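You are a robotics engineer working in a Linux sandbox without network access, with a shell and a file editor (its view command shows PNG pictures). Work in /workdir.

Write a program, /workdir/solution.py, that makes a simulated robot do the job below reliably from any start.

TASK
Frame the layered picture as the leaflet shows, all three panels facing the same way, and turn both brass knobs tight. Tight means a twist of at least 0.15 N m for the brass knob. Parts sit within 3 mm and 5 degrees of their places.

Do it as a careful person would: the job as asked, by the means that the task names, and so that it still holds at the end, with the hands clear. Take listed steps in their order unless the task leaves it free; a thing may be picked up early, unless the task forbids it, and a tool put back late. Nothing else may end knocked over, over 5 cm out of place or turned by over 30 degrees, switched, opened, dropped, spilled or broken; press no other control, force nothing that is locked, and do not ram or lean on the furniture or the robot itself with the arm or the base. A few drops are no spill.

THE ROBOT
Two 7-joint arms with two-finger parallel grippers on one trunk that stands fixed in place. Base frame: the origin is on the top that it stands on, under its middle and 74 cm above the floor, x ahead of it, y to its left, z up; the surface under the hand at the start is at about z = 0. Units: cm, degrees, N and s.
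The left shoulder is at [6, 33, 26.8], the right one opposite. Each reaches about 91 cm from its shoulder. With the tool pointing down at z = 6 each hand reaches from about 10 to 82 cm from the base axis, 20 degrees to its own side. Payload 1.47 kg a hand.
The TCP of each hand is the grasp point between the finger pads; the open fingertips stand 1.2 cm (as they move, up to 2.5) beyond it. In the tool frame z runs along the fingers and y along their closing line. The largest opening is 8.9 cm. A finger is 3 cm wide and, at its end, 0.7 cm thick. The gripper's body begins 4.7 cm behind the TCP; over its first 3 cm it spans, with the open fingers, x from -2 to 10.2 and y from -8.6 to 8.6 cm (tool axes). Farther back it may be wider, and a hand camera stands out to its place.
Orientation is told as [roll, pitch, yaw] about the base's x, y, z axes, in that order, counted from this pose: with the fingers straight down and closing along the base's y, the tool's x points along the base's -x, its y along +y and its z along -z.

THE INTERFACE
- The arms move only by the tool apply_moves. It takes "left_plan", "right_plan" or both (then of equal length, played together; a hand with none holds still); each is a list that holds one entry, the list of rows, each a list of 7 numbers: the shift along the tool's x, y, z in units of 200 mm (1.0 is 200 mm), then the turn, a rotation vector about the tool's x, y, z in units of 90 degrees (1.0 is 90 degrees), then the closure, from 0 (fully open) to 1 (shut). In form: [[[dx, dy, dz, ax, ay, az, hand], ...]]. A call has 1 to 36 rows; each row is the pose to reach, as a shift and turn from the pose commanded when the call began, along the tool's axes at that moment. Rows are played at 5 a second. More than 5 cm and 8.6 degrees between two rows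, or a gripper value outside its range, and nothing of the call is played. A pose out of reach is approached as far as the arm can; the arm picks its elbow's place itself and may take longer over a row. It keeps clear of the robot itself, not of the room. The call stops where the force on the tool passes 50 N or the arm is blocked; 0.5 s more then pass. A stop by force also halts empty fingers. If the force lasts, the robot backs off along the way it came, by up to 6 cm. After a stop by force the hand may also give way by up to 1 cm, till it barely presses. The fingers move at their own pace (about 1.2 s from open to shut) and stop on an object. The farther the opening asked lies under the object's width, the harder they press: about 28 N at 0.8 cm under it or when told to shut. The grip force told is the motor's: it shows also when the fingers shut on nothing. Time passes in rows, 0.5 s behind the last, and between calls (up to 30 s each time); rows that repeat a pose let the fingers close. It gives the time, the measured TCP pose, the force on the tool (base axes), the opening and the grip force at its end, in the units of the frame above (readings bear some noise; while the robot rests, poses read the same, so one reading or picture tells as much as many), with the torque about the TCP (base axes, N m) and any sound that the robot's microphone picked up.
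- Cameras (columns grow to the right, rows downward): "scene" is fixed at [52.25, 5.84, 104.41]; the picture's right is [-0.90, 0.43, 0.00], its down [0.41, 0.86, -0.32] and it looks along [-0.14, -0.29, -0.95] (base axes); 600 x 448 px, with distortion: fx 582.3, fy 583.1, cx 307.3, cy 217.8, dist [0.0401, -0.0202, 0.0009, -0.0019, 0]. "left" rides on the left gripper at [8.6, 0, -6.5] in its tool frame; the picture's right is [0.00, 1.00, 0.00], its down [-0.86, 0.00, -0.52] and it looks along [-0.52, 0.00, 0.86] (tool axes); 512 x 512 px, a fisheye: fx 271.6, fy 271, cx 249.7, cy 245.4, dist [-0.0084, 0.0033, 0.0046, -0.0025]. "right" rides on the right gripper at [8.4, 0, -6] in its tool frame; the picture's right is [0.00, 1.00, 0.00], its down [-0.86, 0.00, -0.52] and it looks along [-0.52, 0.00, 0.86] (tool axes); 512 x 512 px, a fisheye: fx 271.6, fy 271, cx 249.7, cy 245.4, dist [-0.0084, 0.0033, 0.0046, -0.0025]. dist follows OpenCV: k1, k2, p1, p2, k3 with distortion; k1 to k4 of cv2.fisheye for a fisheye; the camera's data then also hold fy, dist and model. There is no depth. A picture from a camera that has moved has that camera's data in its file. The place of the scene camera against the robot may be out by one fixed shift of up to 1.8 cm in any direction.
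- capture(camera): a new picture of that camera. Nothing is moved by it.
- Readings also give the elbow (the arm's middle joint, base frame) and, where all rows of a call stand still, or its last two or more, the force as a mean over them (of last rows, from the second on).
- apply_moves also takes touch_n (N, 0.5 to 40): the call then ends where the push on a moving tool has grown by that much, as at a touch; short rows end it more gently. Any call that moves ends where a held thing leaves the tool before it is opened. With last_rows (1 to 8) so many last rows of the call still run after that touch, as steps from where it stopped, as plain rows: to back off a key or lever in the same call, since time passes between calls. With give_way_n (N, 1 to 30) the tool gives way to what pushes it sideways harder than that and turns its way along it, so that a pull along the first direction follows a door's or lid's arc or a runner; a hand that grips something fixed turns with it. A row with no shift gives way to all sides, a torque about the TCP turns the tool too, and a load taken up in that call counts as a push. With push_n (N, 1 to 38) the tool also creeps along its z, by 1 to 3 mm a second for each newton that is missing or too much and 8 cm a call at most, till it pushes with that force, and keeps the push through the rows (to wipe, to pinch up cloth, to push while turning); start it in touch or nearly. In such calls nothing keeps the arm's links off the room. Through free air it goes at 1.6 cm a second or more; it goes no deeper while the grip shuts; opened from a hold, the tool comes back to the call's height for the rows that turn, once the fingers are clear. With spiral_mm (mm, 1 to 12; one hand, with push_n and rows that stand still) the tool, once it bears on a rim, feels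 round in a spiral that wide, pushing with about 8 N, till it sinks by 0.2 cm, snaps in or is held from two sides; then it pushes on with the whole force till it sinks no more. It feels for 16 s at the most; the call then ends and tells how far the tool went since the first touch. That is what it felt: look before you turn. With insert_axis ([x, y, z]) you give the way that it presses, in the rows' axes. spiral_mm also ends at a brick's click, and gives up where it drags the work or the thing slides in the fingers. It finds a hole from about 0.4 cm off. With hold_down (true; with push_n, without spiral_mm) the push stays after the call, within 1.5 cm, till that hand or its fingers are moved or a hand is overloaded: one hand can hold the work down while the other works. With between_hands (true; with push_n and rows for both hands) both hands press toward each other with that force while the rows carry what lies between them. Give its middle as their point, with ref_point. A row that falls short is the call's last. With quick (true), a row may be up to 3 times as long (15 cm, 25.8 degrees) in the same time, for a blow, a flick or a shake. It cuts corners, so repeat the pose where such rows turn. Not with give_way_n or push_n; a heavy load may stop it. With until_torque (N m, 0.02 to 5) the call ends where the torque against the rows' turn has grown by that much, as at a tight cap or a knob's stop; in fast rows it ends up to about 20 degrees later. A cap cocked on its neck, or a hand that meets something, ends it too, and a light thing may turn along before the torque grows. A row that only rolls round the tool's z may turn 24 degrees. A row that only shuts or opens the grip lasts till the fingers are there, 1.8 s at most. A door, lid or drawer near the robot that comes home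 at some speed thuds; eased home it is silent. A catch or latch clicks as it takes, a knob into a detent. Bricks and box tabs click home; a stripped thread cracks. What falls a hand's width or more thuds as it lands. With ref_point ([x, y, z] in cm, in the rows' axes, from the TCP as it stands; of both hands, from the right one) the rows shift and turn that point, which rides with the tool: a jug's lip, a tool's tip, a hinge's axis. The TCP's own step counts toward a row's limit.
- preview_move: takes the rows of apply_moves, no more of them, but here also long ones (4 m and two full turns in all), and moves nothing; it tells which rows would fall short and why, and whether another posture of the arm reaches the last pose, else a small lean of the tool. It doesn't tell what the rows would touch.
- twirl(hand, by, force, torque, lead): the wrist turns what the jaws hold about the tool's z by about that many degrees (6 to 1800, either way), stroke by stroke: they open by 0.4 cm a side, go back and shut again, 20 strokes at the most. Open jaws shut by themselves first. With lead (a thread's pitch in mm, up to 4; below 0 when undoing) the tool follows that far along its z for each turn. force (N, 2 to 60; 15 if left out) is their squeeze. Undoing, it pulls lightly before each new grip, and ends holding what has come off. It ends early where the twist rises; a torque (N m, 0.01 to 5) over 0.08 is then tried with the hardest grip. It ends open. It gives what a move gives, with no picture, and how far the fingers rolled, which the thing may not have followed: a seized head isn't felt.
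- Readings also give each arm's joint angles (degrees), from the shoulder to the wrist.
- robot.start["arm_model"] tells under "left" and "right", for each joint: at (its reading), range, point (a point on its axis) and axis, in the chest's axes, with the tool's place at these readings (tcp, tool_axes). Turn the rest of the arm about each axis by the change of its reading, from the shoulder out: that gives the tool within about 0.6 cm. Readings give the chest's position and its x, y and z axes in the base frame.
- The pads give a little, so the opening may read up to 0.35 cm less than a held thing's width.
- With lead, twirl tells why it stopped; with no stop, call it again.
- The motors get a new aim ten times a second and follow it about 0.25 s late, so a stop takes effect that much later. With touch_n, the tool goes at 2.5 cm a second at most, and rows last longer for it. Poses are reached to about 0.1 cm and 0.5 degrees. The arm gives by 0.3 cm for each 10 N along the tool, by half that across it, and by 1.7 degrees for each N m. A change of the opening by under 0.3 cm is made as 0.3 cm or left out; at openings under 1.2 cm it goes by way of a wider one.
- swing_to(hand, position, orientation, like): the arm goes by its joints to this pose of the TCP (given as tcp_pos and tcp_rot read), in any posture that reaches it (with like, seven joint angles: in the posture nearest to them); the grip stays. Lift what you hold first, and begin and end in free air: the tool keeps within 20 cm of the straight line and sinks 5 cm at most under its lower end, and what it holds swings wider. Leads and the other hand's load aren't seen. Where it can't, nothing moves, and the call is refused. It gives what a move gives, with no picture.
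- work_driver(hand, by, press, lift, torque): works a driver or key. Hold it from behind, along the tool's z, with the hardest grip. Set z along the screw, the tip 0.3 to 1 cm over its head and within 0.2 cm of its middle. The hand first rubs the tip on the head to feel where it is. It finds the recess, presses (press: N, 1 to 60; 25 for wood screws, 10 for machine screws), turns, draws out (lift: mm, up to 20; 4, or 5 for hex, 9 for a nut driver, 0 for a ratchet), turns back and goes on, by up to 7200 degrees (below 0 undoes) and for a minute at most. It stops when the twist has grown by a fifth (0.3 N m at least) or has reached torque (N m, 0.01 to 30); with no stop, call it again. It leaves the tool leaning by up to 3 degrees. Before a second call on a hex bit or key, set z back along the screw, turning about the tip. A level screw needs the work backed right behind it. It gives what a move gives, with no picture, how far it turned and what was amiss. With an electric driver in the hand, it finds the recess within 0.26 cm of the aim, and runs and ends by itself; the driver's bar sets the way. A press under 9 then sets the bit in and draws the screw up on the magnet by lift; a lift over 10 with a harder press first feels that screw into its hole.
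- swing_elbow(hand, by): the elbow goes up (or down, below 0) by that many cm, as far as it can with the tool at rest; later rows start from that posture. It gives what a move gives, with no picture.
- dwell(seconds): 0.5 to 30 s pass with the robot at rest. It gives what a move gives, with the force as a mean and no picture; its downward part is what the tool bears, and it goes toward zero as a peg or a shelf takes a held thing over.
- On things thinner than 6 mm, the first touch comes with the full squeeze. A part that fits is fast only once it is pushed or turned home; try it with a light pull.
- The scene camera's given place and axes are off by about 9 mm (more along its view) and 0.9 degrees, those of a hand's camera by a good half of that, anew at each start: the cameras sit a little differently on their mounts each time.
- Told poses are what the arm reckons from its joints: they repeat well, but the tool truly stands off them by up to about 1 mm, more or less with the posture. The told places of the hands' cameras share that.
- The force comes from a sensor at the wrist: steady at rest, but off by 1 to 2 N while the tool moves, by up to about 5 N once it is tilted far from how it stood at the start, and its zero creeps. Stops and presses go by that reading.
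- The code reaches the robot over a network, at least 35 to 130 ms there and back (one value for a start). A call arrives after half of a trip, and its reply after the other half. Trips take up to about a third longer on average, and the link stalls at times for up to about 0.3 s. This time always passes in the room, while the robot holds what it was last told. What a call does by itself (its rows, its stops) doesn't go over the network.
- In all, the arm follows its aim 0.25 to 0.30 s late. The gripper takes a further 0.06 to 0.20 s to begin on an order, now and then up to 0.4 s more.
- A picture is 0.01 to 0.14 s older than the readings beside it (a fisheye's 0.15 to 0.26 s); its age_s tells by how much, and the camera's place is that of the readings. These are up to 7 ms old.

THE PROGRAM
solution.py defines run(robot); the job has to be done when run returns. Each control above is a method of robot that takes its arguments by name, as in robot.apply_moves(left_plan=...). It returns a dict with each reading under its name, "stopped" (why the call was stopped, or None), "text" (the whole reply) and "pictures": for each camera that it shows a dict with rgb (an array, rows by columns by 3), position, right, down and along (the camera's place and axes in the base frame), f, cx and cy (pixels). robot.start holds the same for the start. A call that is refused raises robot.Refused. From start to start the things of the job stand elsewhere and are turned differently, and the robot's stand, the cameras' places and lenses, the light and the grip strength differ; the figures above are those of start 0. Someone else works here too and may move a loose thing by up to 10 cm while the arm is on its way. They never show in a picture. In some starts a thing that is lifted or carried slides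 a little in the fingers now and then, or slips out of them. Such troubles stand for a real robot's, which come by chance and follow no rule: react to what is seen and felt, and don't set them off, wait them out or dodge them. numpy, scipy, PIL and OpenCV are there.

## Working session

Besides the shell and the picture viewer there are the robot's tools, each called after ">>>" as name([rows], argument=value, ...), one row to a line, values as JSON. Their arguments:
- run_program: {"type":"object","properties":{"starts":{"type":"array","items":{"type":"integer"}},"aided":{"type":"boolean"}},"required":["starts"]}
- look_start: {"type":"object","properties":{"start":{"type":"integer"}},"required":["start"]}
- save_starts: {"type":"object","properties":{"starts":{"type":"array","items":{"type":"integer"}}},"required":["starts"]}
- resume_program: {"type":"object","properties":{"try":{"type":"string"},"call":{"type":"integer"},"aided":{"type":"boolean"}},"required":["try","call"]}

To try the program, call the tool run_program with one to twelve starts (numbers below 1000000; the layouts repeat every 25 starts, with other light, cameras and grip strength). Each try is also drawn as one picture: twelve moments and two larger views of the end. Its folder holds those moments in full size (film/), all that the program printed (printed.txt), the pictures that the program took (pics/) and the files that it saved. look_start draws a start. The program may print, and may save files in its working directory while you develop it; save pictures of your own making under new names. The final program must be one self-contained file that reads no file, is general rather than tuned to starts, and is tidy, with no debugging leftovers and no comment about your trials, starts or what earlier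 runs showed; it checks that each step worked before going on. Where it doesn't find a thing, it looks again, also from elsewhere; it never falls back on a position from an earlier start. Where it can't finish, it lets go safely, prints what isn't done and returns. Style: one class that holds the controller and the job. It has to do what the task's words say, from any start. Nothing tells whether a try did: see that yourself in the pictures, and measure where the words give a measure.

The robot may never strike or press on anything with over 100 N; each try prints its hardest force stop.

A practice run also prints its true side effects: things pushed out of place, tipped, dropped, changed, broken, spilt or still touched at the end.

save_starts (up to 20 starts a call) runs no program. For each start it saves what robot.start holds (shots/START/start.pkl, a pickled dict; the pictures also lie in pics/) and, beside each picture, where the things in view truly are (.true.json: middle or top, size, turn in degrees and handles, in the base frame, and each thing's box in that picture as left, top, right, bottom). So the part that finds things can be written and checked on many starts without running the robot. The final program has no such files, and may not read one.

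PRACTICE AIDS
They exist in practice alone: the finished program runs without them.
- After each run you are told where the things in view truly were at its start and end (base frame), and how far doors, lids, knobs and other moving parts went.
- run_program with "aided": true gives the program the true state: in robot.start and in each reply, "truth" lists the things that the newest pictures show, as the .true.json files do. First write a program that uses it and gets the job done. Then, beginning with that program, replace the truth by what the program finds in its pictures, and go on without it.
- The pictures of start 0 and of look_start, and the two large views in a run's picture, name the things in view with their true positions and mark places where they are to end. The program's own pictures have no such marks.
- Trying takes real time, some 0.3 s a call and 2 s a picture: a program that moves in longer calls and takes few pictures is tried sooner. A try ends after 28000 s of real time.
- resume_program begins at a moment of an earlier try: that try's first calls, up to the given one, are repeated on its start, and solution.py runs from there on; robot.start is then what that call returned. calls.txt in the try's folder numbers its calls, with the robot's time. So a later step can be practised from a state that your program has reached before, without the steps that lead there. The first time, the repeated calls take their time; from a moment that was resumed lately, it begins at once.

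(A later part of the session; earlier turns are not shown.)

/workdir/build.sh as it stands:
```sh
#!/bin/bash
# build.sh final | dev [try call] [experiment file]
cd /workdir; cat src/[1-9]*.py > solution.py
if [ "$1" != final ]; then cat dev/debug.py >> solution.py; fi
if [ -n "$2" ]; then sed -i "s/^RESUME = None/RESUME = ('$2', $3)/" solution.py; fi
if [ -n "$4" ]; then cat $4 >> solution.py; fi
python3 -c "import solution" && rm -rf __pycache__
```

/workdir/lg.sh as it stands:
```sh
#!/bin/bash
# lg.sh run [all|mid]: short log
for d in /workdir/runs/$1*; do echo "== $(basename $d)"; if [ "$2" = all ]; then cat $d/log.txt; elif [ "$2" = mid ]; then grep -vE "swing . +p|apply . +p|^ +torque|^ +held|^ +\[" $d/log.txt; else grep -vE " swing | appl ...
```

```bash
cd /workdir && grep -E "until_torque" runs/032*/log.txt | grep -E "STOP" | cut -c1-170 | head -12; ./lg.sh 032 | head -30; rm -rf /tmp/src_032; cp -r src /tmp/src_032; ./build.sh dev; df -h /workdir | tail -1; du -sh runs
```

```text
   #442 t722 apply r {'until_torque': 0.08} p[ 48.74 -37.85  19.7 ] F[0.6 0.6 0.1] w2.56  STOP stopped in row 3 (right hand): the torque grew by the amount asked
   #447 t728 apply r {'until_torque': 0.25} p[ 48.76 -37.91  19.7 ] F[0.6 0.6 0.1] w2.48  STOP stopped in row 8 (right hand): the torque grew by the amount asked
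   #452 t736 apply r {'until_torque': 0.25} p[ 48.79 -37.94  19.66] F[0.6 0.4 0. ] w2.48  STOP stopped in row 9 (right hand): the torque grew by the amount asked
   #569 t910 apply r {'until_torque': 0.08} p[ 30.08 -33.07  19.71] F[0.5 0.1 0.2] w2.52  STOP stopped in row 3 (right hand): the torque grew by the amount asked
   #574 t917 apply r {'until_torque': 0.25} p[ 30.03 -33.02  19.76] F[0.3 0.3 0.5] w2.48  STOP stopped in row 6 (right hand): the torque grew by the amount asked
   #579 t924 apply r {'until_torque': 0.25} p[ 30.06 -33.05  19.73] F[ 0.3 -0.1  0.3] w2.48  STOP stopped in row 7 (right hand): the torque grew by the amount asked
== 032_start404
#303 INSTALL knob t482
 #310 examine knob m0.65 lead0.0 [55.52 -60.06 2.02] err[.02 .04 .02] tilt .0/0
 #310 pick knob right cost1.9 lean0 [-27. 25. -3. 105. 2. 50 -64.] grasp [.8 0 1.6] [0 0 -1.]
 #314 ref knob m0.68 seen13 [.02 .02 0 0 0 0] err[.01 .07 .02] tilt .0/0
 #319 put knob final=False cost1.9 lean0 [-3. 27. 0 104. 0 49. 88.]
 #322 ref knob m0.71 seen10 [.01 -.04 0 .01 0 .01] err[-.02 .08 -.05] tilt .1/0
 #325 ref knob m0.62 seen10 [0 0 0 0 0 0] err[.02 .05 -.03] tilt .2/0
 #337 examine knob m0.69 lead0.0 [62.59 -35.96 1.2] err[-.01 .04 0] tilt .0/0
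 #337 pick knob right cost0.7 lean0 [-3. 27. 0 103. 0 50 -96.] grasp [0 0 1.6] [0 0 -1.]
 #340 ref knob m0.74 seen15 [-.05 .05 0 0 0 0] err[-.09 .02 0] tilt .0/0
 #345 put knob final=True cost0.9 lean0 [-13. -8. 6. 122. 1. 67. 37.]
 #349 ref knob m0.72 seen11 [.06 -.01 0 -.01 0 0] err[.04 .1 .01] tilt .4/0
 #349 ref plinth m0.64 seen116 [.01 -.02 0 0 0 -.05] err[.01 0 .03] tilt .0/0
 #352 ref knob m0.63 seen11 [0 0 0 0 0 0] err[.01 .09 .03] tilt .1/0
 #352 ref plinth m0.63 seen118 [0 -.02 0 0 0 -.01] err[.01 .02 .03] tilt .0/0
 #463 examine knob m0.54 lead0.0 [48.8 -37.9 18.09] err[0 0 -.01] tilt .0/0
#463 INSTALL knob t746
 #469 examine knob m0.68 lead0.0 [45.85 -58.73 2.01] err[.05 .07 .01] tilt .0/0
 #469 pick knob right cost0.7 lean0 [-31. 11. -2. 126. 0 43. -128.] grasp [0 0 1.6] [0 0 -1.]
 #472 ref knob m0.67 seen15 [-.04 .02 0 0 0 0] err[.02 .04 .01] tilt .0/0
 #477 put knob final=True cost1.2 lean0 [-6. -49. 4. 152. 4. 78. -79.]
 #480 ref knob m0.56 seen11 [0 -.02 0 -.01 0 0] err[0 -.02 -.03] tilt .2/0
 #480 ref plinth m0.60 seen199 [.02 -.05 .01 -.02 0 .1] err[0 -.05 .04] tilt .1/0
 #483 ref knob m0.55 seen11 [0 0 0 -.01 0 0] err[0 .02 .01] tilt .2/0
 #483 ref plinth m0.61 seen218 [-.01 0 .01 -.01 .01 -.02] err[.01 -.05 .05] tilt .1/0
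 #587 examine knob m0.51 lead0.0 [30.01 -32.95 18.04] err[.01 .05 -.06] tilt .0/0
!! The picture is framed and both knobs are tight.
!! done 8 calls 588 pics 20 real 821 cpu 62
/dev/vda        252G  6.4G   75G   8% /
4.9G	runs
```

>>> run_program(starts=[512,516,517,519,522,524,500,503,510,501,506,521], aided=true)

```text
start 512: the program ran to its end; ended at 1264 s after 757 calls; force stops 0; side effects: none; picture: runs/033_start512/film.png
truly, at the start (base frame, cm): picture plinth middle [38.6, -42.5, 1.4], turned 129.0 degrees; frame post middle [73.0, -64.7, 1.8], turned -135.0 degrees; frame post middle [63.0, -51.8, 8.3], turned 61.0 degrees; frame rail middle [50.8, -74.9, 1.5], turned 114.0 degrees; meadow panel middle [15.7, -22.4, 3.7], turned -46.0 degrees; hills panel middle [12.0, -26.0, 5.4], turned -46.0 degrees; sky panel middle [19.5, -18.8, 7.2], turned -46.0 degrees; brass knob middle [68.0, -69.2, 2.0], turned -11.0 degrees; brass knob middle [56.7, -67.0, 2.0], turned 52.0 degrees; leaflet middle [46.4, -8.9, 13.3], turned -48.0 degrees; moulding board middle [57.3, -65.1, 1.3], turned -45.0 degrees; panel rack middle [15.7, -22.4, 1.2], turned -46.0 degrees
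truly, at the end (base frame, cm): picture plinth middle [38.6, -42.5, 1.4], turned 129.0 degrees; frame post middle [32.5, -35.2, 9.6], turned 129.0 degrees; frame post middle [44.6, -49.8, 9.6], turned -51.0 degrees; frame rail middle [38.6, -42.6, 16.1], turned 130.0 degrees; meadow panel middle [37.5, -43.4, 5.5], turned -50.0 degrees; hills panel middle [38.6, -42.5, 7.2], turned -50.0 degrees; sky panel middle [39.7, -41.6, 9.0], turned -50.0 degrees; brass knob middle [32.4, -35.1, 18.1], turned -25.0 degrees; brass knob middle [44.7, -50.0, 18.1], turned -136.0 degrees
Trying again: the post is no longer where it was.
Trying again: the post has slid in the fingers.
Trying again: no free way was found for the right arm.
Trying again: the post slipped out of the fingers.
Trying again: the hills has slid in the fingers.
Trying again: the hills missed its grooves.
Trying again: the knob slipped out of the fingers.
Trying again: the knob has slid in the fingers.
The picture is framed and both knobs are tight.
done 8 calls 749 pics 112 real 2389 cpu 162

start 516: the program ran to its end; ended at 957 s after 575 calls; force stops 0; side effects: none; picture: runs/033_start516/film.png
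truly, at the start (base frame, cm): picture plinth middle [35.5, -43.2, 1.4], turned 75.0 degrees; frame post middle [72.2, -68.1, 9.1], turned 8.0 degrees; frame post middle [65.2, -53.2, 8.3], turned 136.0 degrees; frame rail middle [45.3, -67.8, 1.6], turned 159.0 degrees; meadow panel middle [17.1, -23.3, 3.7], turned -41.0 degrees; hills panel middle [13.7, -27.3, 5.4], turned -41.0 degrees; sky panel middle [20.5, -19.4, 7.2], turned -41.0 degrees; brass knob middle [72.7, -75.3, 1.2], turned 106.0 degrees; brass knob middle [55.2, -62.8, 2.0], turned -146.0 degrees; leaflet middle [46.4, -7.9, 13.3], turned -41.0 degrees; moulding board middle [56.3, -65.8, 1.3], turned -50.0 degrees; panel rack middle [17.1, -23.3, 1.2], turned -41.0 degrees
truly, at the end (base frame, cm): picture plinth middle [35.5, -43.2, 1.4], turned 75.0 degrees; frame post middle [37.9, -34.1, 9.6], turned 75.0 degrees; frame post middle [33.1, -52.4, 9.6], turned -105.0 degrees; frame rail middle [35.4, -43.3, 16.1], turned -104.0 degrees; meadow panel middle [36.8, -43.6, 5.5], turned 75.0 degrees; hills panel middle [35.5, -43.2, 7.2], turned 75.0 degrees; sky panel middle [34.1, -42.9, 9.0], turned 76.0 degrees; brass knob middle [37.9, -33.9, 18.1], turned 129.0 degrees; brass knob middle [33.1, -52.6, 18.1], turned 174.0 degrees; leaflet middle [46.4, -7.9, 13.3], turned -41.0 degrees
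The picture is framed and both knobs are tight.
done 8 calls 570 pics 78 real 1825 cpu 106

start 517: the program ran to its end; ended at 948 s after 587 calls; force stops 0; side effects: none; picture: runs/033_start517/film.png
truly, at the start (base frame, cm): picture plinth middle [37.9, -42.1, 1.4], turned 136.0 degrees; frame post middle [69.4, -70.0, 1.8], turned 109.0 degrees; frame post middle [63.8, -51.3, 8.3], turned 16.0 degrees; frame rail middle [53.0, -77.1, 1.6], turned -9.0 degrees; meadow panel middle [18.1, -23.2, 3.7], turned -37.0 degrees; hills panel middle [14.9, -27.4, 5.4], turned -37.0 degrees; sky panel middle [21.2, -19.1, 7.2], turned -37.0 degrees; brass knob middle [46.5, -62.7, 2.0], turned -52.0 degrees; brass knob middle [49.6, -57.1, 2.0], turned 134.0 degrees; leaflet middle [47.7, -7.4, 13.3], turned -26.0 degrees; panel rack middle [18.1, -23.2, 1.2], turned -37.0 degrees; moulding board middle [57.3, -65.1, 1.3], turned -45.0 degrees
truly, at the end (base frame, cm): picture plinth middle [37.9, -42.1, 1.4], turned 136.0 degrees; frame post middle [31.0, -35.5, 9.6], turned 136.0 degrees; frame post middle [44.8, -48.6, 9.6], turned -44.0 degrees; frame rail middle [37.9, -42.2, 16.1], turned -43.0 degrees; hills panel middle [37.9, -42.1, 7.2], turned 137.0 degrees; sky panel middle [37.0, -43.1, 9.0], turned 137.0 degrees; brass knob middle [30.9, -35.4, 18.1], turned -1.0 degrees; brass knob middle [45.0, -48.7, 18.1], turned -137.0 degrees
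Trying again: the hills has slid in the fingers.
The picture is framed and both knobs are tight.
done 8 calls 581 pics 77 real 1828 cpu 98

start 519: the program ran to its end; ended at 1144 s after 682 calls; force stops 0; side effects: none; picture: runs/033_start519/film.png
truly, at the start (base frame, cm): picture plinth middle [41.3, -48.1, 1.4], turned 31.0 degrees; frame post middle [69.4, -66.6, 1.8], turned 157.0 degrees; frame post middle [68.3, -43.5, 1.0], turned 32.0 degrees; frame rail middle [51.2, -70.5, 1.6], turned -42.0 degrees; meadow panel middle [16.4, -20.8, 3.7], turned -52.0 degrees; hills panel middle [12.3, -24.1, 5.4], turned -52.0 degrees; sky panel middle [20.5, -17.6, 7.2], turned -52.0 degrees; brass knob middle [61.0, -67.4, 2.0], turned -116.0 degrees; brass knob middle [67.1, -75.2, 1.2], turned -131.0 degrees; leaflet middle [48.6, -7.8, 13.3], turned -45.0 degrees; panel rack middle [16.4, -20.8, 1.2], turned -52.0 degrees; moulding board middle [56.2, -64.9, 1.3], turned -42.0 degrees
truly, at the end (base frame, cm): picture plinth middle [41.3, -48.1, 1.4], turned 31.0 degrees; frame post middle [33.2, -53.1, 9.6], turned -149.0 degrees; frame post middle [49.4, -43.2, 9.6], turned 31.0 degrees; frame rail middle [41.4, -48.1, 16.1], turned 32.0 degrees; meadow panel middle [40.6, -46.9, 5.5], turned -149.0 degrees; hills panel middle [41.3, -48.1, 7.2], turned -149.0 degrees; sky panel middle [42.0, -49.3, 9.0], turned -149.0 degrees; brass knob middle [33.0, -53.2, 18.1], turned 131.0 degrees; brass knob middle [49.6, -43.1, 18.1], turned 113.0 degrees
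Trying again: the hills has slid in the fingers.
Trying again: the hills stuck on its way in.
The picture is framed and both knobs are tight.
done 8 calls 680 pics 100 real 2204 cpu 159

start 522: the program ran to its end; ended at 1076 s after 650 calls; force stops 0; side effects: none; picture: runs/033_start522/film.png
truly, at the start (base frame, cm): picture plinth middle [34.6, -41.1, 1.4], turned -21.0 degrees; frame post middle [66.2, -71.4, 1.8], turned 159.0 degrees; frame post middle [62.4, -48.1, 8.3], turned -179.0 degrees; frame rail middle [57.3, -77.3, 1.6], turned -38.0 degrees; meadow panel middle [16.9, -20.9, 3.7], turned -54.0 degrees; hills panel middle [12.7, -24.0, 5.4], turned -54.0 degrees; sky panel middle [21.1, -17.8, 7.2], turned -54.0 degrees; brass knob middle [73.5, -65.9, 2.0], turned 51.0 degrees; brass knob middle [52.3, -57.8, 2.0], turned 172.0 degrees; leaflet middle [39.6, -7.8, 13.3], turned -40.0 degrees; panel rack middle [16.9, -20.9, 1.2], turned -54.0 degrees
truly, at the end (base frame, cm): picture plinth middle [34.6, -41.0, 1.4], turned -21.0 degrees; frame post middle [25.8, -37.6, 9.6], turned 158.0 degrees; frame post middle [43.5, -44.4, 9.6], turned -21.0 degrees; frame rail middle [34.6, -41.0, 16.1], turned -20.0 degrees; meadow panel middle [34.1, -42.3, 5.5], turned -21.0 degrees; hills panel middle [34.6, -41.1, 7.2], turned -21.0 degrees; sky panel middle [35.1, -39.7, 9.0], turned -21.0 degrees; brass knob middle [25.6, -37.6, 18.1], turned -94.0 degrees; brass knob middle [43.7, -44.5, 18.1], turned 96.0 degrees; leaflet middle [39.6, -7.8, 13.3], turned -40.0 degrees
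Trying again: the hills stuck on its way in.
Trying again: the hills stuck on its way in.
The picture is framed and both knobs are tight.
done 8 calls 639 pics 88 real 2156 cpu 163

start 524: the program ran to its end; ended at 1087 s after 700 calls; force stops 0; side effects: none; picture: runs/033_start524/film.png
truly, at the start (base frame, cm): picture plinth middle [35.5, -42.6, 1.4], turned 97.0 degrees; frame post middle [68.0, -70.3, 1.8], turned 157.0 degrees; frame post middle [65.7, -53.9, 8.3], turned 161.0 degrees; frame rail middle [48.1, -68.1, 1.6], turned -64.0 degrees; meadow panel middle [15.8, -20.5, 3.7], turned -54.0 degrees; hills panel middle [11.6, -23.6, 5.4], turned -54.0 degrees; sky panel middle [19.9, -17.5, 7.2], turned -54.0 degrees; brass knob middle [76.0, -67.8, 1.2], turned -70.0 degrees; brass knob middle [57.8, -62.4, 2.0], turned -60.0 degrees; leaflet middle [43.0, -8.6, 13.3], turned -57.0 degrees; panel rack middle [15.8, -20.5, 1.2], turned -54.0 degrees; moulding board middle [57.7, -64.6, 1.3], turned -40.0 degrees
truly, at the end (base frame, cm): picture plinth middle [35.5, -42.6, 1.4], turned 97.0 degrees; frame post middle [34.3, -33.2, 9.6], turned 96.0 degrees; frame post middle [36.7, -52.0, 9.6], turned -83.0 degrees; frame rail middle [35.5, -42.7, 16.1], turned -82.0 degrees; hills panel middle [35.5, -42.6, 7.2], turned 97.0 degrees; sky panel middle [34.1, -42.8, 9.0], turned 97.0 degrees; brass knob middle [34.3, -33.0, 18.1], turned 101.0 degrees; brass knob middle [36.7, -52.2, 18.1], turned 130.0 degrees
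Trying again: the knob has slid in the fingers.
The picture is framed and both knobs are tight.
done 8 calls 697 pics 92 real 2078 cpu 153

start 500: the program ran to its end; ended at 830 s after 535 calls; force stops 0; side effects: none; picture: runs/033_start500/film.png
truly, at the start (base frame, cm): picture plinth middle [35.4, -14.7, 1.4], turned -124.0 degrees; frame post middle [15.5, 3.6, 9.4], turned 129.0 degrees; frame post middle [12.0, -13.9, 8.3], turned 135.0 degrees; frame rail middle [27.0, 7.3, 1.6], turned 125.0 degrees; meadow panel middle [59.0, -37.1, 3.7], turned 115.0 degrees; hills panel middle [63.8, -34.9, 5.4], turned 115.0 degrees; sky panel middle [54.3, -39.3, 7.2], turned 115.0 degrees; brass knob middle [14.0, 11.7, 2.0], turned 13.0 degrees; brass knob middle [8.8, 8.5, 2.0], turned 171.0 degrees; leaflet middle [36.6, -56.1, 13.3], turned 135.0 degrees; panel rack middle [59.0, -37.1, 1.2], turned 115.0 degrees; moulding board middle [23.6, 4.6, 1.3], turned 129.0 degrees
truly, at the end (base frame, cm): picture plinth middle [35.4, -14.7, 1.4], turned -124.0 degrees; frame post middle [30.1, -22.6, 9.6], turned -125.0 degrees; frame post middle [40.6, -6.8, 9.6], turned 56.0 degrees; frame rail middle [35.4, -14.7, 16.1], turned 56.0 degrees; meadow panel middle [36.5, -15.5, 5.5], turned 56.0 degrees; hills panel middle [35.4, -14.7, 7.2], turned 56.0 degrees; sky panel middle [34.2, -13.9, 9.0], turned 56.0 degrees; brass knob middle [30.0, -22.8, 18.1], turned 42.0 degrees; brass knob middle [40.8, -6.6, 18.1], turned 172.0 degrees; leaflet middle [36.6, -56.1, 13.3], turned 135.0 degrees
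The picture is framed and both knobs are tight.
done 8 calls 533 pics 71 real 1672 cpu 77

start 503: the program ran to its end; ended at 866 s after 515 calls; force stops 0; side effects: none; picture: runs/033_start503/film.png
truly, at the start (base frame, cm): picture plinth middle [25.6, -35.8, 1.4], turned 66.0 degrees; frame post middle [59.0, -64.0, 1.7], turned 121.0 degrees; frame post middle [57.1, -44.3, 8.3], turned -67.0 degrees; frame rail middle [41.6, -58.8, 1.6], turned -59.0 degrees; meadow panel middle [13.1, -16.7, 3.7], turned -35.0 degrees; hills panel middle [10.1, -20.9, 5.4], turned -35.0 degrees; sky panel middle [16.1, -12.4, 7.2], turned -35.0 degrees; brass knob middle [49.1, -53.0, 2.0], turned 128.0 degrees; brass knob middle [44.5, -45.6, 2.0], turned 110.0 degrees; leaflet middle [36.1, -5.0, 13.3], turned -43.0 degrees; moulding board middle [48.0, -54.9, 1.3], turned -59.0 degrees
truly, at the end (base frame, cm): picture plinth middle [25.6, -35.8, 1.4], turned 66.0 degrees; frame post middle [21.8, -44.4, 9.6], turned -114.0 degrees; frame post middle [29.4, -27.1, 9.6], turned 66.0 degrees; frame rail middle [25.7, -35.8, 16.1], turned 66.0 degrees; meadow panel middle [26.9, -36.3, 5.5], turned 66.0 degrees; hills panel middle [25.7, -35.8, 7.2], turned 66.0 degrees; sky panel middle [24.4, -35.2, 9.0], turned 66.0 degrees; brass knob middle [29.5, -26.9, 18.1], turned -12.0 degrees; brass knob middle [21.7, -44.6, 18.1], turned -139.0 degrees; leaflet middle [36.1, -5.0, 13.3], turned -43.0 degrees
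The picture is framed and both knobs are tight.
done 8 calls 513 pics 69 real 1685 cpu 93

start 510: the program ran to its end; ended at 1091 s after 745 calls; force stops 0; side effects: none; picture: runs/033_start510/film.png
truly, at the start (base frame, cm): picture plinth middle [33.6, -41.5, 1.4], turned 28.0 degrees; frame post middle [64.8, -73.5, 9.1], turned 4.0 degrees; frame post middle [61.2, -51.2, 1.5], turned -144.0 degrees; frame rail middle [48.8, -69.8, 1.6], turned -60.0 degrees; meadow panel middle [20.6, -24.7, 3.7], turned -50.0 degrees; hills panel middle [16.6, -28.0, 5.4], turned -50.0 degrees; sky panel middle [24.6, -21.4, 7.2], turned -50.0 degrees; brass knob middle [60.8, -76.1, 2.0], turned -75.0 degrees; brass knob middle [54.8, -61.1, 2.0], turned -145.0 degrees; leaflet middle [40.6, -8.1, 13.3], turned -48.0 degrees; moulding board middle [55.3, -66.0, 1.3], turned -60.0 degrees; panel rack middle [20.6, -24.7, 1.2], turned -50.0 degrees
truly, at the end (base frame, cm): picture plinth middle [33.6, -41.5, 1.4], turned 28.0 degrees; frame post middle [41.9, -36.9, 9.6], turned 28.0 degrees; frame post middle [25.3, -46.0, 9.6], turned -152.0 degrees; frame rail middle [33.6, -41.6, 16.1], turned -152.0 degrees; meadow panel middle [34.2, -42.7, 5.5], turned 28.0 degrees; hills panel middle [33.6, -41.4, 7.2], turned 29.0 degrees; sky panel middle [32.9, -40.2, 9.0], turned 29.0 degrees; brass knob middle [42.1, -36.8, 18.1], turned -42.0 degrees; brass knob middle [25.1, -46.1, 18.1], turned -140.0 degrees; leaflet middle [40.6, -8.1, 13.3], turned -48.0 degrees
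Trying again: the fingers met something on their way to the meadow.
Trying again: the sky could not be made out.
Trying again: the sky was not found.
The picture is framed and both knobs are tight.
done 8 calls 740 pics 132 real 2121 cpu 123

start 501: the program ran to its end; ended at 992 s after 653 calls; force stops 0; side effects: none; picture: runs/033_start501/film.png
truly, at the start (base frame, cm): picture plinth middle [41.3, -22.2, 1.4], turned -94.0 degrees; frame post middle [-2.1, 10.2, 1.2], turned 140.0 degrees; frame post middle [19.5, -13.4, 1.5], turned 45.0 degrees; frame rail middle [34.5, -2.3, 1.6], turned -128.0 degrees; meadow panel middle [62.2, -38.8, 3.7], turned 146.0 degrees; hills panel middle [65.1, -34.5, 5.4], turned 146.0 degrees; sky panel middle [59.3, -43.1, 7.2], turned 146.0 degrees; brass knob middle [12.7, 9.3, 2.0], turned -149.0 degrees; brass knob middle [20.8, 3.5, 2.0], turned 40.0 degrees; leaflet middle [32.9, -60.6, 13.3], turned 149.0 degrees; panel rack middle [62.2, -38.8, 1.2], turned 146.0 degrees; moulding board middle [22.4, 2.3, 1.3], turned 132.0 degrees
truly, at the end (base frame, cm): picture plinth middle [41.3, -22.2, 1.4], turned -94.0 degrees; frame post middle [42.0, -12.7, 9.6], turned 85.0 degrees; frame post middle [40.6, -31.7, 9.6], turned -95.0 degrees; frame rail middle [41.3, -22.2, 16.1], turned 86.0 degrees; sky panel middle [39.9, -22.0, 9.0], turned 86.0 degrees; brass knob middle [40.6, -31.9, 18.1], turned 151.0 degrees; brass knob middle [42.0, -12.5, 18.1], turned -48.0 degrees; leaflet middle [32.9, -60.6, 13.3], turned 149.0 degrees
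Trying again: the post could not be made out.
The picture is framed and both knobs are tight.
done 8 calls 652 pics 96 real 1973 cpu 97

start 506: the program ran to its end; ended at 1453 s after 856 calls; force stops 0; side effects: none; picture: runs/033_start506/film.png
truly, at the start (base frame, cm): picture plinth middle [38.6, -16.2, 1.4], turned 50.0 degrees; frame post middle [16.5, 5.4, 9.1], turned 16.0 degrees; frame post middle [7.8, -15.0, 1.0], turned -107.0 degrees; frame rail middle [29.3, 6.2, 1.6], turned -38.0 degrees; meadow panel middle [58.6, -40.0, 3.7], turned 136.0 degrees; hills panel middle [62.2, -36.3, 5.4], turned 136.0 degrees; sky panel middle [55.0, -43.7, 7.2], turned 136.0 degrees; brass knob middle [33.6, -6.6, 1.2], turned 16.0 degrees; leaflet middle [35.1, -53.0, 13.3], turned 133.0 degrees; panel rack middle [58.6, -40.0, 1.2], turned 136.0 degrees; moulding board middle [21.7, 2.8, 1.3], turned 137.0 degrees
truly, at the end (base frame, cm): picture plinth middle [38.6, -16.2, 1.4], turned 50.0 degrees; frame post middle [32.5, -23.4, 9.6], turned -131.0 degrees; frame post middle [44.8, -8.9, 9.6], turned 49.0 degrees; frame rail middle [38.6, -16.3, 16.1], turned 50.0 degrees; meadow panel middle [39.7, -17.1, 5.5], turned 50.0 degrees; hills panel middle [38.6, -16.2, 7.2], turned 50.0 degrees; sky panel middle [37.6, -15.3, 9.0], turned 50.0 degrees; brass knob middle [44.9, -8.8, 18.1], turned -98.0 degrees; brass knob middle [32.4, -23.6, 18.1], turned 80.0 degrees; leaflet middle [35.1, -53.0, 13.3], turned 133.0 degrees
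Trying again: no free way was found for the right arm.
Trying again: no free way was found for the right arm.
Trying again: no free way was found for the right arm.
Trying again: no free way was found for the right arm.
Trying again: the meadow has slid in the fingers.
Trying again: the hills missed its grooves.
Trying again: the hills missed its grooves.
Trying again: the knob slipped out of the fingers.
Trying again: the knob slipped out of the fingers.
Trying again: the knob slipped out of the fingers.
The picture is framed and both knobs are tight.
done 8 calls 819 pics 123 real 2620 cpu 286

start 521: the program ran to its end; ended at 1024 s after 633 calls; force stops 0; side effects: none; picture: runs/033_start521/film.png
truly, at the start (base frame, cm): picture plinth middle [37.6, -23.7, 1.4], turned 144.0 degrees; frame post middle [16.4, 18.5, 1.5], turned -38.0 degrees; frame post middle [15.4, -16.7, 8.3], turned -73.0 degrees; frame rail middle [27.1, 9.3, 1.6], turned 142.0 degrees; meadow panel middle [62.3, -41.6, 3.7], turned 120.0 degrees; hills panel middle [66.8, -39.0, 5.4], turned 120.0 degrees; sky panel middle [57.8, -44.2, 7.2], turned 120.0 degrees; brass knob middle [6.6, 15.3, 1.2], turned -128.0 degrees; brass knob middle [25.2, 0.0, 2.0], turned 23.0 degrees; leaflet middle [40.2, -56.8, 13.3], turned 133.0 degrees; moulding board middle [22.4, 3.4, 1.3], turned 142.0 degrees; panel rack middle [62.3, -41.6, 1.2], turned 120.0 degrees
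truly, at the end (base frame, cm): picture plinth middle [37.6, -23.7, 1.4], turned 144.0 degrees; frame post middle [45.3, -29.4, 9.6], turned -36.0 degrees; frame post middle [29.9, -18.1, 9.6], turned 143.0 degrees; frame rail middle [37.6, -23.8, 16.1], turned -37.0 degrees; meadow panel middle [38.4, -22.6, 5.5], turned 144.0 degrees; hills panel middle [37.6, -23.7, 7.2], turned 144.0 degrees; sky panel middle [36.8, -24.8, 9.0], turned 144.0 degrees; brass knob middle [29.7, -18.0, 18.1], turned -74.0 degrees; brass knob middle [45.5, -29.5, 18.1], turned -62.0 degrees; leaflet middle [40.2, -56.8, 13.3], turned 133.0 degrees
The picture is framed and both knobs are tight.
done 8 calls 631 pics 89 real 1944 cpu 121
```

```bash
cd /workdir && ./lg.sh 033_start510 | awk '/INSTALL meadow/,/INSTALL rail/' | head -70
```

```text
#117 INSTALL meadow t175
 #123 examine meadow m0.76 lead0.1 [20.67 -24.65 3.45] err[.07 .05 -.25] tilt .4/0
 #123 pick meadow right cost5.1 lean12 [-3. -20 2. 157. -163. -47. -144.] grasp [2.5 0 5.85] [-.17 0 -.98]
 #131 ref rack m0.71 seen268 [0 .04 0 0 -.02 .02] err[.05 -.01 -.01] tilt .0/0
!! Trying again: the fingers met something on their way to the meadow.
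 #143 examine meadow m0.70 lead0.1 [20.62 -24.7 3.45] err[.02 0 -.25] tilt .2/0
 #143 pick meadow right cost4.9 lean3 [-32. -26. 34. 159. -156. -44. -147.] grasp [3.75 0 4.24] [0 0 -1.]
 #148 ref rack m0.70 seen245 [0 .01 .02 0 -.02 -.08] err[.05 -.04 .01] tilt .0/0
 #153 put meadow final=True cost1.6 lean0 [-4. -30 -8. 142. -4. 68. -38.]
 #161 ref meadow m0.55 seen47 [-.05 -.03 0 .07 0 .09] err[-.07 .01 -.18] tilt .1/0
 #161 ref plinth m0.84 seen72 [.02 .04 0 0 0 -.12] err[-.04 .09 -.01] tilt .0/0
 #164 ref plinth m0.82 seen79 [-.01 -.01 0 .01 -.01 0] err[-.04 .08 -.01] tilt .0/0
 #185 examine meadow m0.77 lead0.0 [34.26 -42.64 5.29] err[.06 -.04 -.21] tilt .1/0
#185 INSTALL hills t290
 #191 examine hills m0.68 lead0.0 [16.71 -28.1 5.4] err[.11 -.1 0] tilt .2/0
 #191 pick hills right cost5.2 lean3 [64. -37. -35. 159. 156. -58. -80] grasp [4.5 0 7.68] [0 0 -1.]
 #196 ref rack m0.50 seen194 [-.01 0 0 0 0 -.11] err[.06 .02 .02] tilt .1/0
 #201 put hills final=True cost1.9 lean0 [-12. -31. 1. 137. 0 73. -40]
 #208 ref hills m0.69 seen40 [-.01 0 0 .18 0 .1] err[.05 .07 -.04] tilt .4/0
 #208 ref plinth m0.79 seen102 [-.03 .06 0 0 0 .11] err[-.03 .06 .01] tilt .0/0
 #211 ref plinth m0.75 seen103 [-.01 -.02 0 0 0 .06] err[-.03 .04 .01] tilt .0/0
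 #225 examine hills m0.78 lead0.0 [33.63 -41.36 7.17] err[.03 .04 -.03] tilt .6/0
#225 INSTALL sky t379
 #233 examine sky False m0.16 lead1.6 [24.99 -21.19 7.21] err[-.01 -.09 .01] tilt 2.7/6
 #249 examine rack False m0.37 lead0.0 [20.66 -24.68 1.22] err[.06 .02 .02] tilt .1/0
 #255 find_again rack 2 [20.67 -24.72 1.19] err[.07 -.02 -.01] tilt .0/0
 #261 examine sky False m0.28 lead9.6 [25.01 -21.25 7.19] err[.01 -.15 -.01] tilt 2.7/6
 #275 examine rack False m0.34 lead0.0 [20.67 -24.72 1.19] err[.07 -.02 -.01] tilt .0/0
 #281 find_again rack 2 [20.61 -24.77 1.19] err[.01 -.07 -.01] tilt .0/0
 #287 examine sky False m0.06 lead1.1 [24.92 -21.25 7.19] err[-.08 -.15 -.01] tilt 2.7/6
 #302 examine rack False m0.36 lead0.0 [20.61 -24.77 1.19] err[.01 -.07 -.01] tilt .0/0
 #308 find_again rack 2 [20.61 -24.74 1.19] err[.01 -.04 -.01] tilt .0/0
!! Trying again: the sky could not be made out.
 #314 examine sky False m0.07 lead3.2 [24.91 -21.21 7.19] err[-.09 -.11 -.01] tilt 2.7/6
 #329 examine rack False m0.35 lead0.0 [20.61 -24.74 1.19] err[.01 -.04 -.01] tilt .0/0
 #335 find_again rack 2 [20.68 -24.67 1.2] err[.08 .03 0] tilt .0/0
 #341 examine sky False m0.22 lead13.7 [25.02 -21.18 7.19] err[.02 -.08 -.01] tilt 2.7/6
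 #347 examine rack m0.51 lead0.0 [21.04 -24.39 1.2] err[.44 .31 0] tilt .0/0
 #353 find_again sky 2 False [25.36 -20.88 7.19] err[.36 .22 -.01] tilt 2.7/6
 #359 find_again sky 4 False [25.36 -20.88 7.19] err[.36 .22 -.01] tilt 2.7/6
 #390 find_again sky 13 False [25.36 -20.88 7.19] err[.36 .22 -.01] tilt 2.7/6
 #399 find_again sky 16 False [25.36 -20.88 7.19] err[.36 .22 -.01] tilt 2.7/6
 #408 find_again sky 19 False [25.36 -20.88 7.19] err[.36 .22 -.01] tilt 2.7/6
 #418 find_again sky 22 False [25.36 -20.88 7.19] err[.36 .22 -.01] tilt 2.7/6
!! Trying again: the sky was not found.
 #425 examine sky m0.58 lead55.6 [25.32 -20.9 7.18] err[.32 .2 -.02] tilt 3.0/6
 #425 pick sky right cost0.8 lean10 [18. -48. 2. 161. 11. 71. 66.] grasp [1. 0 12.14] [-.17 0 -.98]
 #428 ref rack m0.50 seen143 [.02 .02 0 .01 0 .05] err[.38 .32 0] tilt .0/0
 #433 put sky final=True cost0.3 lean10 [-5. -31. -3. 129. -7. 90 -35.]
 #437 ref sky m0.70 seen50 [0 -.12 0 -.12 .02 -.14] err[-.07 -.01 .02] tilt .4/0
 #437 ref plinth m0.63 seen171 [0 .03 0 0 0 0] err[-.01 .06 .01] tilt .0/0
 #440 ref plinth m0.67 seen182 [.01 -.01 0 0 0 .03] err[0 .05 0] tilt .0/0
 #454 examine sky m0.65 lead0.0 [33. -40.3 8.99] err[0 0 -.01] tilt .2/0
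#454 INSTALL rail t667
```

```bash
cd /workdir && ./lg.sh 033_start506 | grep -v "ref plinth" | head -150
```

```text
== 033_start506
survey leaflet[-.22 -.66 -.03] plinth[.02 .04 0] rack[-.01 .02 0] sky[-.03 -.04 0] hills[-.06 .18 -.02] meadow[.01 0 -.25] board[-.04 .07 0] rail[-.01 -.04 .06] post[-.08 -.09 .12] post[.25 -.03 .08] knob[.02 .32 .09] knob[.18 -.4
#29 INSTALL post t35
 calibrated right [8.88 -.43 -7.89] err[.02 .01 0] tilt .0/0
 #49 examine post m0.82 lead24.4 [7.78 -14.95 1.02] err[-.02 .05 .02] tilt 90.0/90
 #49 pick post right cost5.2 lean45 [144. 17. 28. 162. 136. -52. 5.] grasp [-1.81 0 8.01] [.71 0 -.71]
!! Trying again: no free way was found for the right arm.
!! Trying again: no free way was found for the right arm.
!! Trying again: no free way was found for the right arm.
 #80 examine post m0.85 lead18.4 [7.75 -14.99 1.04] err[-.05 .01 .04] tilt 89.9/90
 #80 pick post right cost8.2 lean45 [140 17. 31. 162. 135. -53. 5.] grasp [-1.81 0 8.01] [.71 0 -.71]
!! Trying again: no free way was found for the right arm.
 #111 examine post m0.83 lead20.2 [7.74 -15. 1.03] err[-.06 0 .03] tilt 89.9/90
 #111 pick post right cost3.2 lean15 [83. -35. -17. 170 0 56. -141.] grasp [-1.74 0 5.48] [.97 0 .26]
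 #114 ref post m0.76 seen70 [0 -.05 -.04 -.09 0 0] err[-.04 .05 .04] tilt 89.9/90
 #119 put post final=False cost2.1 lean15 [1. 16. 9. 122. 19. 42. -95.]
 #122 ref post m0.88 seen47 [-.03 -.11 0 -.02 .16 -.01] err[-.01 .04 0] tilt 90.1/90
 #125 ref post m0.78 seen47 [-.02 0 0 .02 .11 0] err[.07 .01 .04] tilt 90.3/90
 #136 examine post m0.86 lead25.7 [55. -17.97 1.04] err[0 .03 .04] tilt 89.8/90
 #136 pick post right cost1.6 lean45 [35. 43. 3. 85. -36. 85. 142.] grasp [-1.81 0 8.01] [.71 0 -.71]
 #140 ref post m0.75 seen68 [0 -.02 .04 -.01 0 0] err[.01 .07 .04] tilt 89.8/90
 #145 put post final=True cost1.0 lean45 [32. 44. 9. 66. -13. 115. -9.]
 #149 ref post m0.88 seen35 [0 .04 -.04 .03 -.13 -.03] err[.03 0 .02] tilt .4/0
 #152 ref post m0.82 seen35 [.01 0 -.01 .01 -.09 -.03] err[.08 .04 .06] tilt .2/0
 #166 examine post m0.85 lead15.9 [44.76 -8.9 9.66] err[-.04 0 .06] tilt .1/0
#166 INSTALL post t324
 #172 examine post m0.71 lead28.0 [16.5 5.41 9.13] err[0 .01 .03] tilt .2/0
 #172 pick post right cost0.3 lean15 [61. -17. 19. 142. -10 49. -110] grasp [.41 0 11.3] [-.26 0 -.97]
 #176 ref post m0.76 seen56 [.01 0 0 .01 0 .07] err[-.01 .01 .03] tilt .2/0
 #181 put post final=True cost0.2 lean15 [14. -24. 10 143. -3. 75. -26.]
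 #184 ref post m0.73 seen47 [-.06 .01 .04 .13 .15 .08] err[.03 -.03 .09] tilt .4/0
 #187 ref post m0.78 seen47 [.01 0 .01 .07 .02 .04] err[.07 -.02 .1] tilt .3/0
 #206 examine post m0.77 lead22.2 [32.51 -23.43 9.61] err[.01 -.03 .01] tilt .3/0
#206 INSTALL meadow t383
 #213 examine meadow m0.81 lead0.0 [58.61 -40 3.45] err[.01 0 -.25] tilt .0/0
 #213 pick meadow right cost3.2 lean8 [6. 18. -9. 113. -4. 55. -136.] grasp [3.75 0 4.24] [0 0 -1.]
 #219 ref rack m0.69 seen240 [.03 -.03 0 0 .02 -.03] err[0 .05 0] tilt .0/0
 #224 put meadow final=True cost1.6 lean0 [48. -13. -19. 128. -5. 65. -18.]
 #228 ref meadow m0.60 seen39 [-.26 .03 0 .21 -.01 -.55] err[-.1 -.16 -.05] tilt .0/2
!! Trying again: the meadow has slid in the fingers.
 #228 level_out
 #233 ref meadow m0.40 seen39 [.06 .04 0 -.04 0 -.12] err[-.1 -.17 -.28] tilt .2/0
 #234 put meadow final=True cost1.4 lean0 [46. -12. -17. 127. -4. 65. -19.]
 #254 examine meadow m0.82 lead0.0 [39.71 -16.97 5.29] err[.01 .03 -.21] tilt .2/0
#254 INSTALL hills t472
 #260 examine hills m0.73 lead13.1 [62.13 -36.14 5.38] err[-.07 .16 -.02] tilt .2/0
 #260 pick hills right cost1.1 lean0 [-9. 27. 4. 93. -2. 60 40] grasp [-3.75 0 8.52] [0 0 -1.]
 #263 ref rack m0.67 seen196 [.03 .01 .01 0 -.01 -.02] err[-.04 .03 .01] tilt .0/0
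 #268 put hills final=True cost1.2 lean0 [14. -29. 9. 134. 4. 74. 151.]
 #272 ref hills m0.63 seen49 [-.06 .01 0 -.18 0 -.39] err[.22 .26 .44] tilt .2/4
!! Trying again: the hills missed its grooves.
 #279 level_out
 #284 ref hills m0.77 seen49 [.12 -.05 0 -.43 .01 .15] err[-.15 -.12 -.01] tilt .3/0
 #285 put hills final=True cost1.2 lean0 [16. -29. 7. 134. 4. 75. 152.]
!! Trying again: the hills missed its grooves.
 #296 level_out
 #302 ref hills m0.68 seen50 [.04 .06 0 .09 .01 -.07] err[-.08 -.15 -.03] tilt .2/0
 #303 put hills final=True cost1.2 lean0 [17. -29. 6. 133. 3. 75. 152.]
 #307 ref hills m0.74 seen50 [-.01 .02 0 .08 -.01 .07] err[.1 .14 -.03] tilt .2/0
 #324 examine hills m0.73 lead0.0 [38.62 -16.08 7.27] err[.02 .12 .07] tilt .5/0
#324 INSTALL sky t607
 #331 examine sky m0.70 lead75.2 [54.67 -44.05 7.19] err[-.03 -.05 -.01] tilt 3.9/4
 #331 pick sky right cost0.6 lean10 [-34. 1. 24. 124. -8. 47. -141.] grasp [1. 0 12.14] [-.17 0 -.98]
 #334 ref rack m0.65 seen146 [-.02 -.03 0 0 .01 -.13] err[.01 .02 0] tilt .0/0
 #339 put sky final=True cost0.3 lean10 [32. -13. 0 114. -3. 89. -17.]
 #343 ref sky m0.59 seen60 [.02 -.02 0 .04 .01 -.01] err[.05 .02 0] tilt .2/0
 #360 examine sky m0.71 lead0.0 [37.55 -15.34 9.1] err[-.05 -.04 .1] tilt .5/0
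#360 INSTALL rail t676
 #367 examine rail m0.87 lead0.0 [29.3 6.17 1.63] err[0 -.03 .03] tilt 1.0/0
 #367 pick rail right cost0.8 lean1 [63. 7. -4. 131. 1. 41. 97.] grasp [0 0 1.83] [0 0 -1.]
 #371 ref rail m0.87 seen82 [-.01 -.03 .01 0 0 -.05] err[.02 -.02 .04] tilt 1.0/0
 #376 put rail final=True cost0.0 lean0 [21. -21. 6. 134. 2. 67. -24.]
 #380 ref rail m0.83 seen59 [-.01 .01 -.48 -.01 .02 -.05] err[.03 -.06 .05] tilt .1/0
 #383 ref rail m0.82 seen59 [0 0 0 -.01 .03 .01] err[.09 .04 .04] tilt .1/0
 #400 examine rail m0.65 lead0.0 [38.68 -16.2 16.13] err[.08 0 .03] tilt .9/0
#400 INSTALL knob t734
 #412 examine knob m0.71 lead0.0 [9.6 8.09 1.91] err[0 -.01 -.09] tilt .0/0
 #412 pick knob right cost0.9 lean0 [79. 1. 6. 139. 0 40 -9.] grasp [0 0 1.6] [0 0 -1.]
 #416 ref knob m0.71 seen14 [-.04 -.06 0 0 0 0] err[.03 -.06 -.09] tilt .0/0
 #421 put knob final=True cost2.4 lean0 [-31. -6. 61. 116. 6. 67. -23.]
 #427 ref knob m0.56 seen11 [.01 .01 0 0 0 0] err[.03 -.03 -.12] tilt .3/0
 #430 ref knob m0.57 seen11 [.01 .01 0 .02 0 0] err[-.09 -.06 -.08] tilt .3/0
 #533 examine knob m0.71 lead0.0 [44.91 -8.77 18.08] err[.01 .03 -.02] tilt .0/0
#533 INSTALL knob t935
 #546 examine knob m0.71 lead0.9 [33.59 -6.6 1.24] err[-.01 0 .04] tilt 89.4/90
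 #546 pick knob right cost1.4 lean1 [49. -4. -5. 145. -2. 39. -63.] grasp [-1.75 0 .3] [1. 0 0]
 #549 ref knob m0.70 seen15 [0 -.05 .01 0 0 0] err[.04 .01 .04] tilt 89.4/90
!! Trying again: the knob slipped out of the fingers.
 #562 examine knob False m0.15 lead0.2 [33.64 -6.6 1.16] err[1.04 -.4 -.04] tilt 89.4/107
 #568 find_again knob 2 [32.46 -5.91 1.57] err[-.14 .29 .37] tilt 7.0/107
 #580 examine knob m0.75 lead4.0 [32.55 -6.14 1.25] err[-.05 .06 .05] tilt 108.4/107
 #580 pick knob right cost1.2 lean12 [31. -4. 21. 145. -15. 41. -73.] grasp [-1.91 0 -.68] [.87 0 .5]
 #584 ref knob m0.66 seen16 [0 -.02 -.01 .01 0 0] err[-.05 .08 .05] tilt 108.4/107
 #589 put knob final=False cost1.4 lean30 [19. 50 2. 65. -6. 95. -9.]
!! Trying again: the knob slipped out of the fingers.
 #598 examine knob False m0.00 lead0.0 [38.41 -5.17 1.2] err[-6.49 3.63 -16.9] tilt 104.7/0
 #604 find_again knob 2 [29.72 17.74 1.39] err[.12 .14 .19] tilt 91.5/90
 #616 examine knob m0.66 lead4.5 [29.59 17.78 1.26] err[-.01 .18 .06] tilt 90.5/90
 #616 pick knob right cost1.0 lean0 [68. 25. -4. 106. 2. 49. 144.] grasp [2.1 0 .3] [-1. 0 0]
 #621 ref knob m0.70 seen14 [0 0 .02 -.02 0 0] err[-.01 .16 .06] tilt 90.5/90
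!! Trying again: the knob slipped out of the fingers.
 #640 examine knob m0.69 lead8.6 [29.76 18.27 1.26] err[-.04 .17 .06] tilt 93.6/90
 #640 pick knob right cost1.1 lean4 [68. 23. -5. 109. 5. 45. 145.] grasp [2.1 0 .3] [-1. 0 0]
 #645 ref knob m0.61 seen14 [0 -.01 .02 -.01 0 0] err[-.03 .15 .06] tilt 93.6/90
 #650 put knob final=False cost2.6 lean60 [45. 57. -6. 70 -37. 98. 141.]
 #655 ref knob m0.69 seen11 [.25 .03 .1 0 0 -.02] err[-.04 .22 .21] tilt 30.1/29
 #658 ref knob m0.61 seen11 [0 .02 -.01 0 0 0] err[0 .23 .14] tilt 30.1/29
 #670 examine knob m0.73 lead0.0 [55.1 -17.81 1.21] err[0 -.01 .01] tilt .0/0
 #670 pick knob left cost0.9 lean0 [46. 60 -1. 47. 1. 73. 48.] grasp [0 0 1.6] [0 0 -1.]
 calibrated left [9.2 .31 -7.26] err[.01 0 .01] tilt .1/0
 #695 ref knob m0.67 seen14 [-.02 .02 0 0 0 0] err[-.02 -.02 .01] tilt .0/0
 #700 put knob final=True cost1.0 lean0 [67. 32. -2. 70 1. 79. 24.]
 #704 ref knob m0.56 seen10 [-.04 .04 0 0 0 0] err[-.01 -.04 .01] tilt .2/0
 #707 ref knob m0.54 seen10 [0 0 0 .01 0 0] err[-.03 -.05 -.03] tilt .2/0
 #817 examine knob m0.50 lead0.0 [32.33 -23.6 18.09] err[-.07 0 -.01] tilt .0/0
!! The picture is framed and both knobs are tight.
!! done 8 calls 819 pics 123 real 2620 cpu 286
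```

```bash
cd /workdir && ./lg.sh 033_start506 all | awk '/#546 pick/,/#556/' | head -24; echo ...; ./lg.sh 033_start506 all | awk '/#580 pick/,/#594/' | head -30; echo ...;  ./lg.sh 033_start506 all | awk '/#616 pick/,/#628/' | head -24; echo ...; ./lg.sh 033_start506 all | awk '/#645 ref/,/#660/' | head -30
```

```text
 #546 pick knob right cost1.4 lean1 [49. -4. -5. 145. -2. 39. -63.] grasp [-1.75 0 .3] [1. 0 0]
 #547 t972 swing r p[33.64 -6.82 9.68] F[-.7 -.5 -.9] w3.92 
 #549 ref knob m0.70 seen15 [0 -.05 .01 0 0 0] err[.04 .01 .04] tilt 89.4/90
 #550 t974 apply r p[33.75 -6.78 9.67] F[-.6 -.6 -.7] w3.92 
 #551 t978 apply r {'touch_n': 5} p[33.75 -6.88 2.98] F[-.3 -.4 -.8] w3.92 
 #552 t979 apply r p[33.75 -6.88 2.98] F[-.3 -.6 -.5] w2.61 
 #553 t980 apply r {'touch_n': 15} p[33.74 -6.9 3.69] F[-.6 -.3 -1.4] w2.61 
 held err[.03 .09 .05] tilt 89.4/90
 #554 t982 apply r {'touch_n': 10} p[33.75 -6.89 6.55] F[-.5 -.5 -1.1] w0.0 STOP row 6: the held thing left the tool
!! Trying again: the knob slipped out of the fingers.
 #556 t986 swing r p[37.91 -1.51 12.12] F[-.7 -.3 -.9] w0.0 
...
 #580 pick knob right cost1.2 lean12 [31. -4. 21. 145. -15. 41. -73.] grasp [-1.91 0 -.68] [.87 0 .5]
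 #581 t1030 apply r p[31.48 -.34 7.31] F[-.1 -.5 -.3] w4.0 
 #582 t1033 swing r p[31.69 -5.29 9.8] F[-.5 -.4 -.4] w4.0 
 #584 ref knob m0.66 seen16 [0 -.02 -.01 .01 0 0] err[-.05 .08 .05] tilt 108.4/107
 #585 t1036 apply r p[31.69 -5.31 9.8] F[-.6 -.5 -.2] w4.0 
 #586 t1039 apply r {'touch_n': 5} p[32.54 -6.07 3.25] F[-.2 -.4 -.5] w4.0 
 #587 t1040 apply r p[32.53 -6.07 3.26] F[-.3 -.5 -.2] w2.61 
 #588 t1042 apply r {'touch_n': 15} p[32.52 -6.13 3.96] F[-.2 -.5 -1.1] w2.61 
 held err[-.06 .02 .05] tilt 108.4/106
 #589 t1045 apply r {'touch_n': 10} p[31.64 -5.25 9.85] F[-.4 -.2 -1.] w2.61 
 held err[-.04 0 .04] tilt 108.4/106
 #589 put knob final=False cost1.4 lean30 [19. 50 2. 65. -6. 95. -9.]
 #590 t1047 apply r p[31.57 -5.32 39.74] F[-.3 -.6 -.9] w2.61 
 held err[-.11 .03 .03] tilt 108.4/107
 #591 t1049 swing r p[38.74 -5.5 35.74] F[2.5 -2.8 -5.1] w0.0 UNLIKE [19. 50 2. 65. -6. 95. -9.] [26. -5. 21. 101. -12. 91. -67.] STOP stopped: the held thing left the tool heard=thud
!! Trying again: the knob slipped out of the fingers.
 #593 t1054 swing r p[28.73 -3.94 10.73] F[-.5 -.6 .2] w0.0 
 #596 t1058 swing r p[31.44 2.29 10.76] F[-.6 -.8 .3] w0.0 
 #598 examine knob False m0.00 lead0.0 [38.41 -5.17 1.2] err[-6.49 3.63 -16.9] tilt 104.7/0
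 #599 t1062 swing r p[27.75 .49 25.95] F[-.5 -.3 -.3] w0.0 
 #602 t1065 swing r p[48.6 7.5 17.76] F[-.4 -.2 -.4] w0.0 
 #604 find_again knob 2 [29.72 17.74 1.39] err[.12 .14 .19] tilt 91.5/90
 #605 t1069 swing r p[28.66 23.34 7.38] F[-.7 -.6 -.3] w0.0 
 #608 t1072 swing r p[21.99 10.47 10.96] F[-.5 -.2 0] w0.0 
 #611 t1075 swing r p[23.44 9.93 10.95] F[-.4 -.4 .1] w0.0 
 #614 t1079 swing r p[30.8 11.97 7.35] F[-.4 -.6 -.2] w0.0 
 #616 examine knob m0.66 lead4.5 [29.59 17.78 1.26] err[-.01 .18 .06] tilt 90.5/90
 #616 pick knob right cost1.0 lean0 [68. 25. -4. 106. 2. 49. 144.] grasp [2.1 0 .3] [-1. 0 0]
 #617 t1112 apply r p[30.81 11.97 7.35] F[-.3 -.6 -.2] w4.0 
 #618 t1118 swing r p[29.63 17.38 15.03] F[0 -.3 -.2] w4.0 
...
 #616 pick knob right cost1.0 lean0 [68. 25. -4. 106. 2. 49. 144.] grasp [2.1 0 .3] [-1. 0 0]
 #617 t1112 apply r p[30.81 11.97 7.35] F[-.3 -.6 -.2] w4.0 
 #618 t1118 swing r p[29.63 17.38 15.03] F[0 -.3 -.2] w4.0 
 #619 t1119 apply r p[29.69 17.46 10.05] F[-.2 -.2 .3] w4.0 
 #621 ref knob m0.70 seen14 [0 0 .02 -.02 0 0] err[-.01 .16 .06] tilt 90.5/90
 #622 t1121 apply r p[29.67 17.44 10.07] F[-.1 -.2 .2] w4.0 
 #623 t1124 apply r {'touch_n': 5} p[29.66 17.45 3.35] F[-.2 -.3 0] w4.0 
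 #624 t1126 apply r p[29.66 17.45 3.37] F[-.2 -.3 .2] w2.61 
 #625 t1127 apply r {'touch_n': 15} p[29.65 17.42 4.02] F[-.1 -.2 -.9] w2.61 
 held err[-.02 .13 .01] tilt 90.5/90
 #626 t1129 apply r {'touch_n': 10} p[29.62 17.43 7.02] F[-.5 -.2 0] w0.0 STOP row 7: the held thing left the tool
!! Trying again: the knob slipped out of the fingers.
 #628 t1133 swing r p[29.18 25. 12.27] F[.4 -.3 .4] w0.0 
...
 #645 ref knob m0.61 seen14 [0 -.01 .02 -.01 0 0] err[-.03 .15 .06] tilt 93.6/90
 #646 t1187 apply r p[29.81 17.44 10.05] F[-.5 -.4 .1] w4.0 
 #647 t1191 apply r {'touch_n': 5} p[29.81 17.85 3.37] F[-.3 -.5 .2] w4.0 
 #648 t1192 apply r p[29.81 17.84 3.36] F[-.4 -.6 .1] w2.61 
 #649 t1193 apply r {'touch_n': 15} p[29.8 17.83 4.] F[-.1 -.2 -.7] w2.61 
 held err[-.04 .14 0] tilt 93.6/90
 #650 t1196 apply r {'touch_n': 10} p[29.85 17.47 10.04] F[-.4 -.5 -1.] w2.61 
 held err[.01 .07 .04] tilt 93.5/90
 #650 put knob final=False cost2.6 lean60 [45. 57. -6. 70 -37. 98. 141.]
 #651 t1197 apply r p[29.84 17.45 15.05] F[-.1 -.5 -.7] w2.61 
 held err[0 .06 -.05] tilt 93.6/90
 #652 t1199 swing r p[55.06 -11.67 11.62] F[-.3 -.4 -.5] w2.61 
 held err[-.04 .03 .02] tilt 30.0/29
 #653 t1200 apply r p[55.03 -11.64 6.6] F[-.2 -.7 -.5] w2.61 
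 held err[.03 .06 0] tilt 30.0/29
 held err[-.01 .05 0] tilt 30.1/29
 #655 ref knob m0.69 seen11 [.25 .03 .1 0 0 -.02] err[-.04 .22 .21] tilt 30.1/29
 #656 t1203 apply r p[55.05 -16.97 3.32] F[-.3 -.9 -.4] w2.61 
 held err[.02 .2 .23] tilt 30.1/29
 held err[.01 .23 .14] tilt 30.1/29
 #658 ref knob m0.61 seen11 [0 .02 -.01 0 0 0] err[0 .23 .14] tilt 30.1/29
 #659 t1205 apply r p[55.04 -16.94 3.33] F[-.4 -.8 -.6] w2.61 
 held err[0 .23 .14] tilt 30.1/29
 #660 t1206 apply r {'touch_n': 5} p[55.05 -16.96 3.12] F[-.3 -.6 -.5] w2.61 
```

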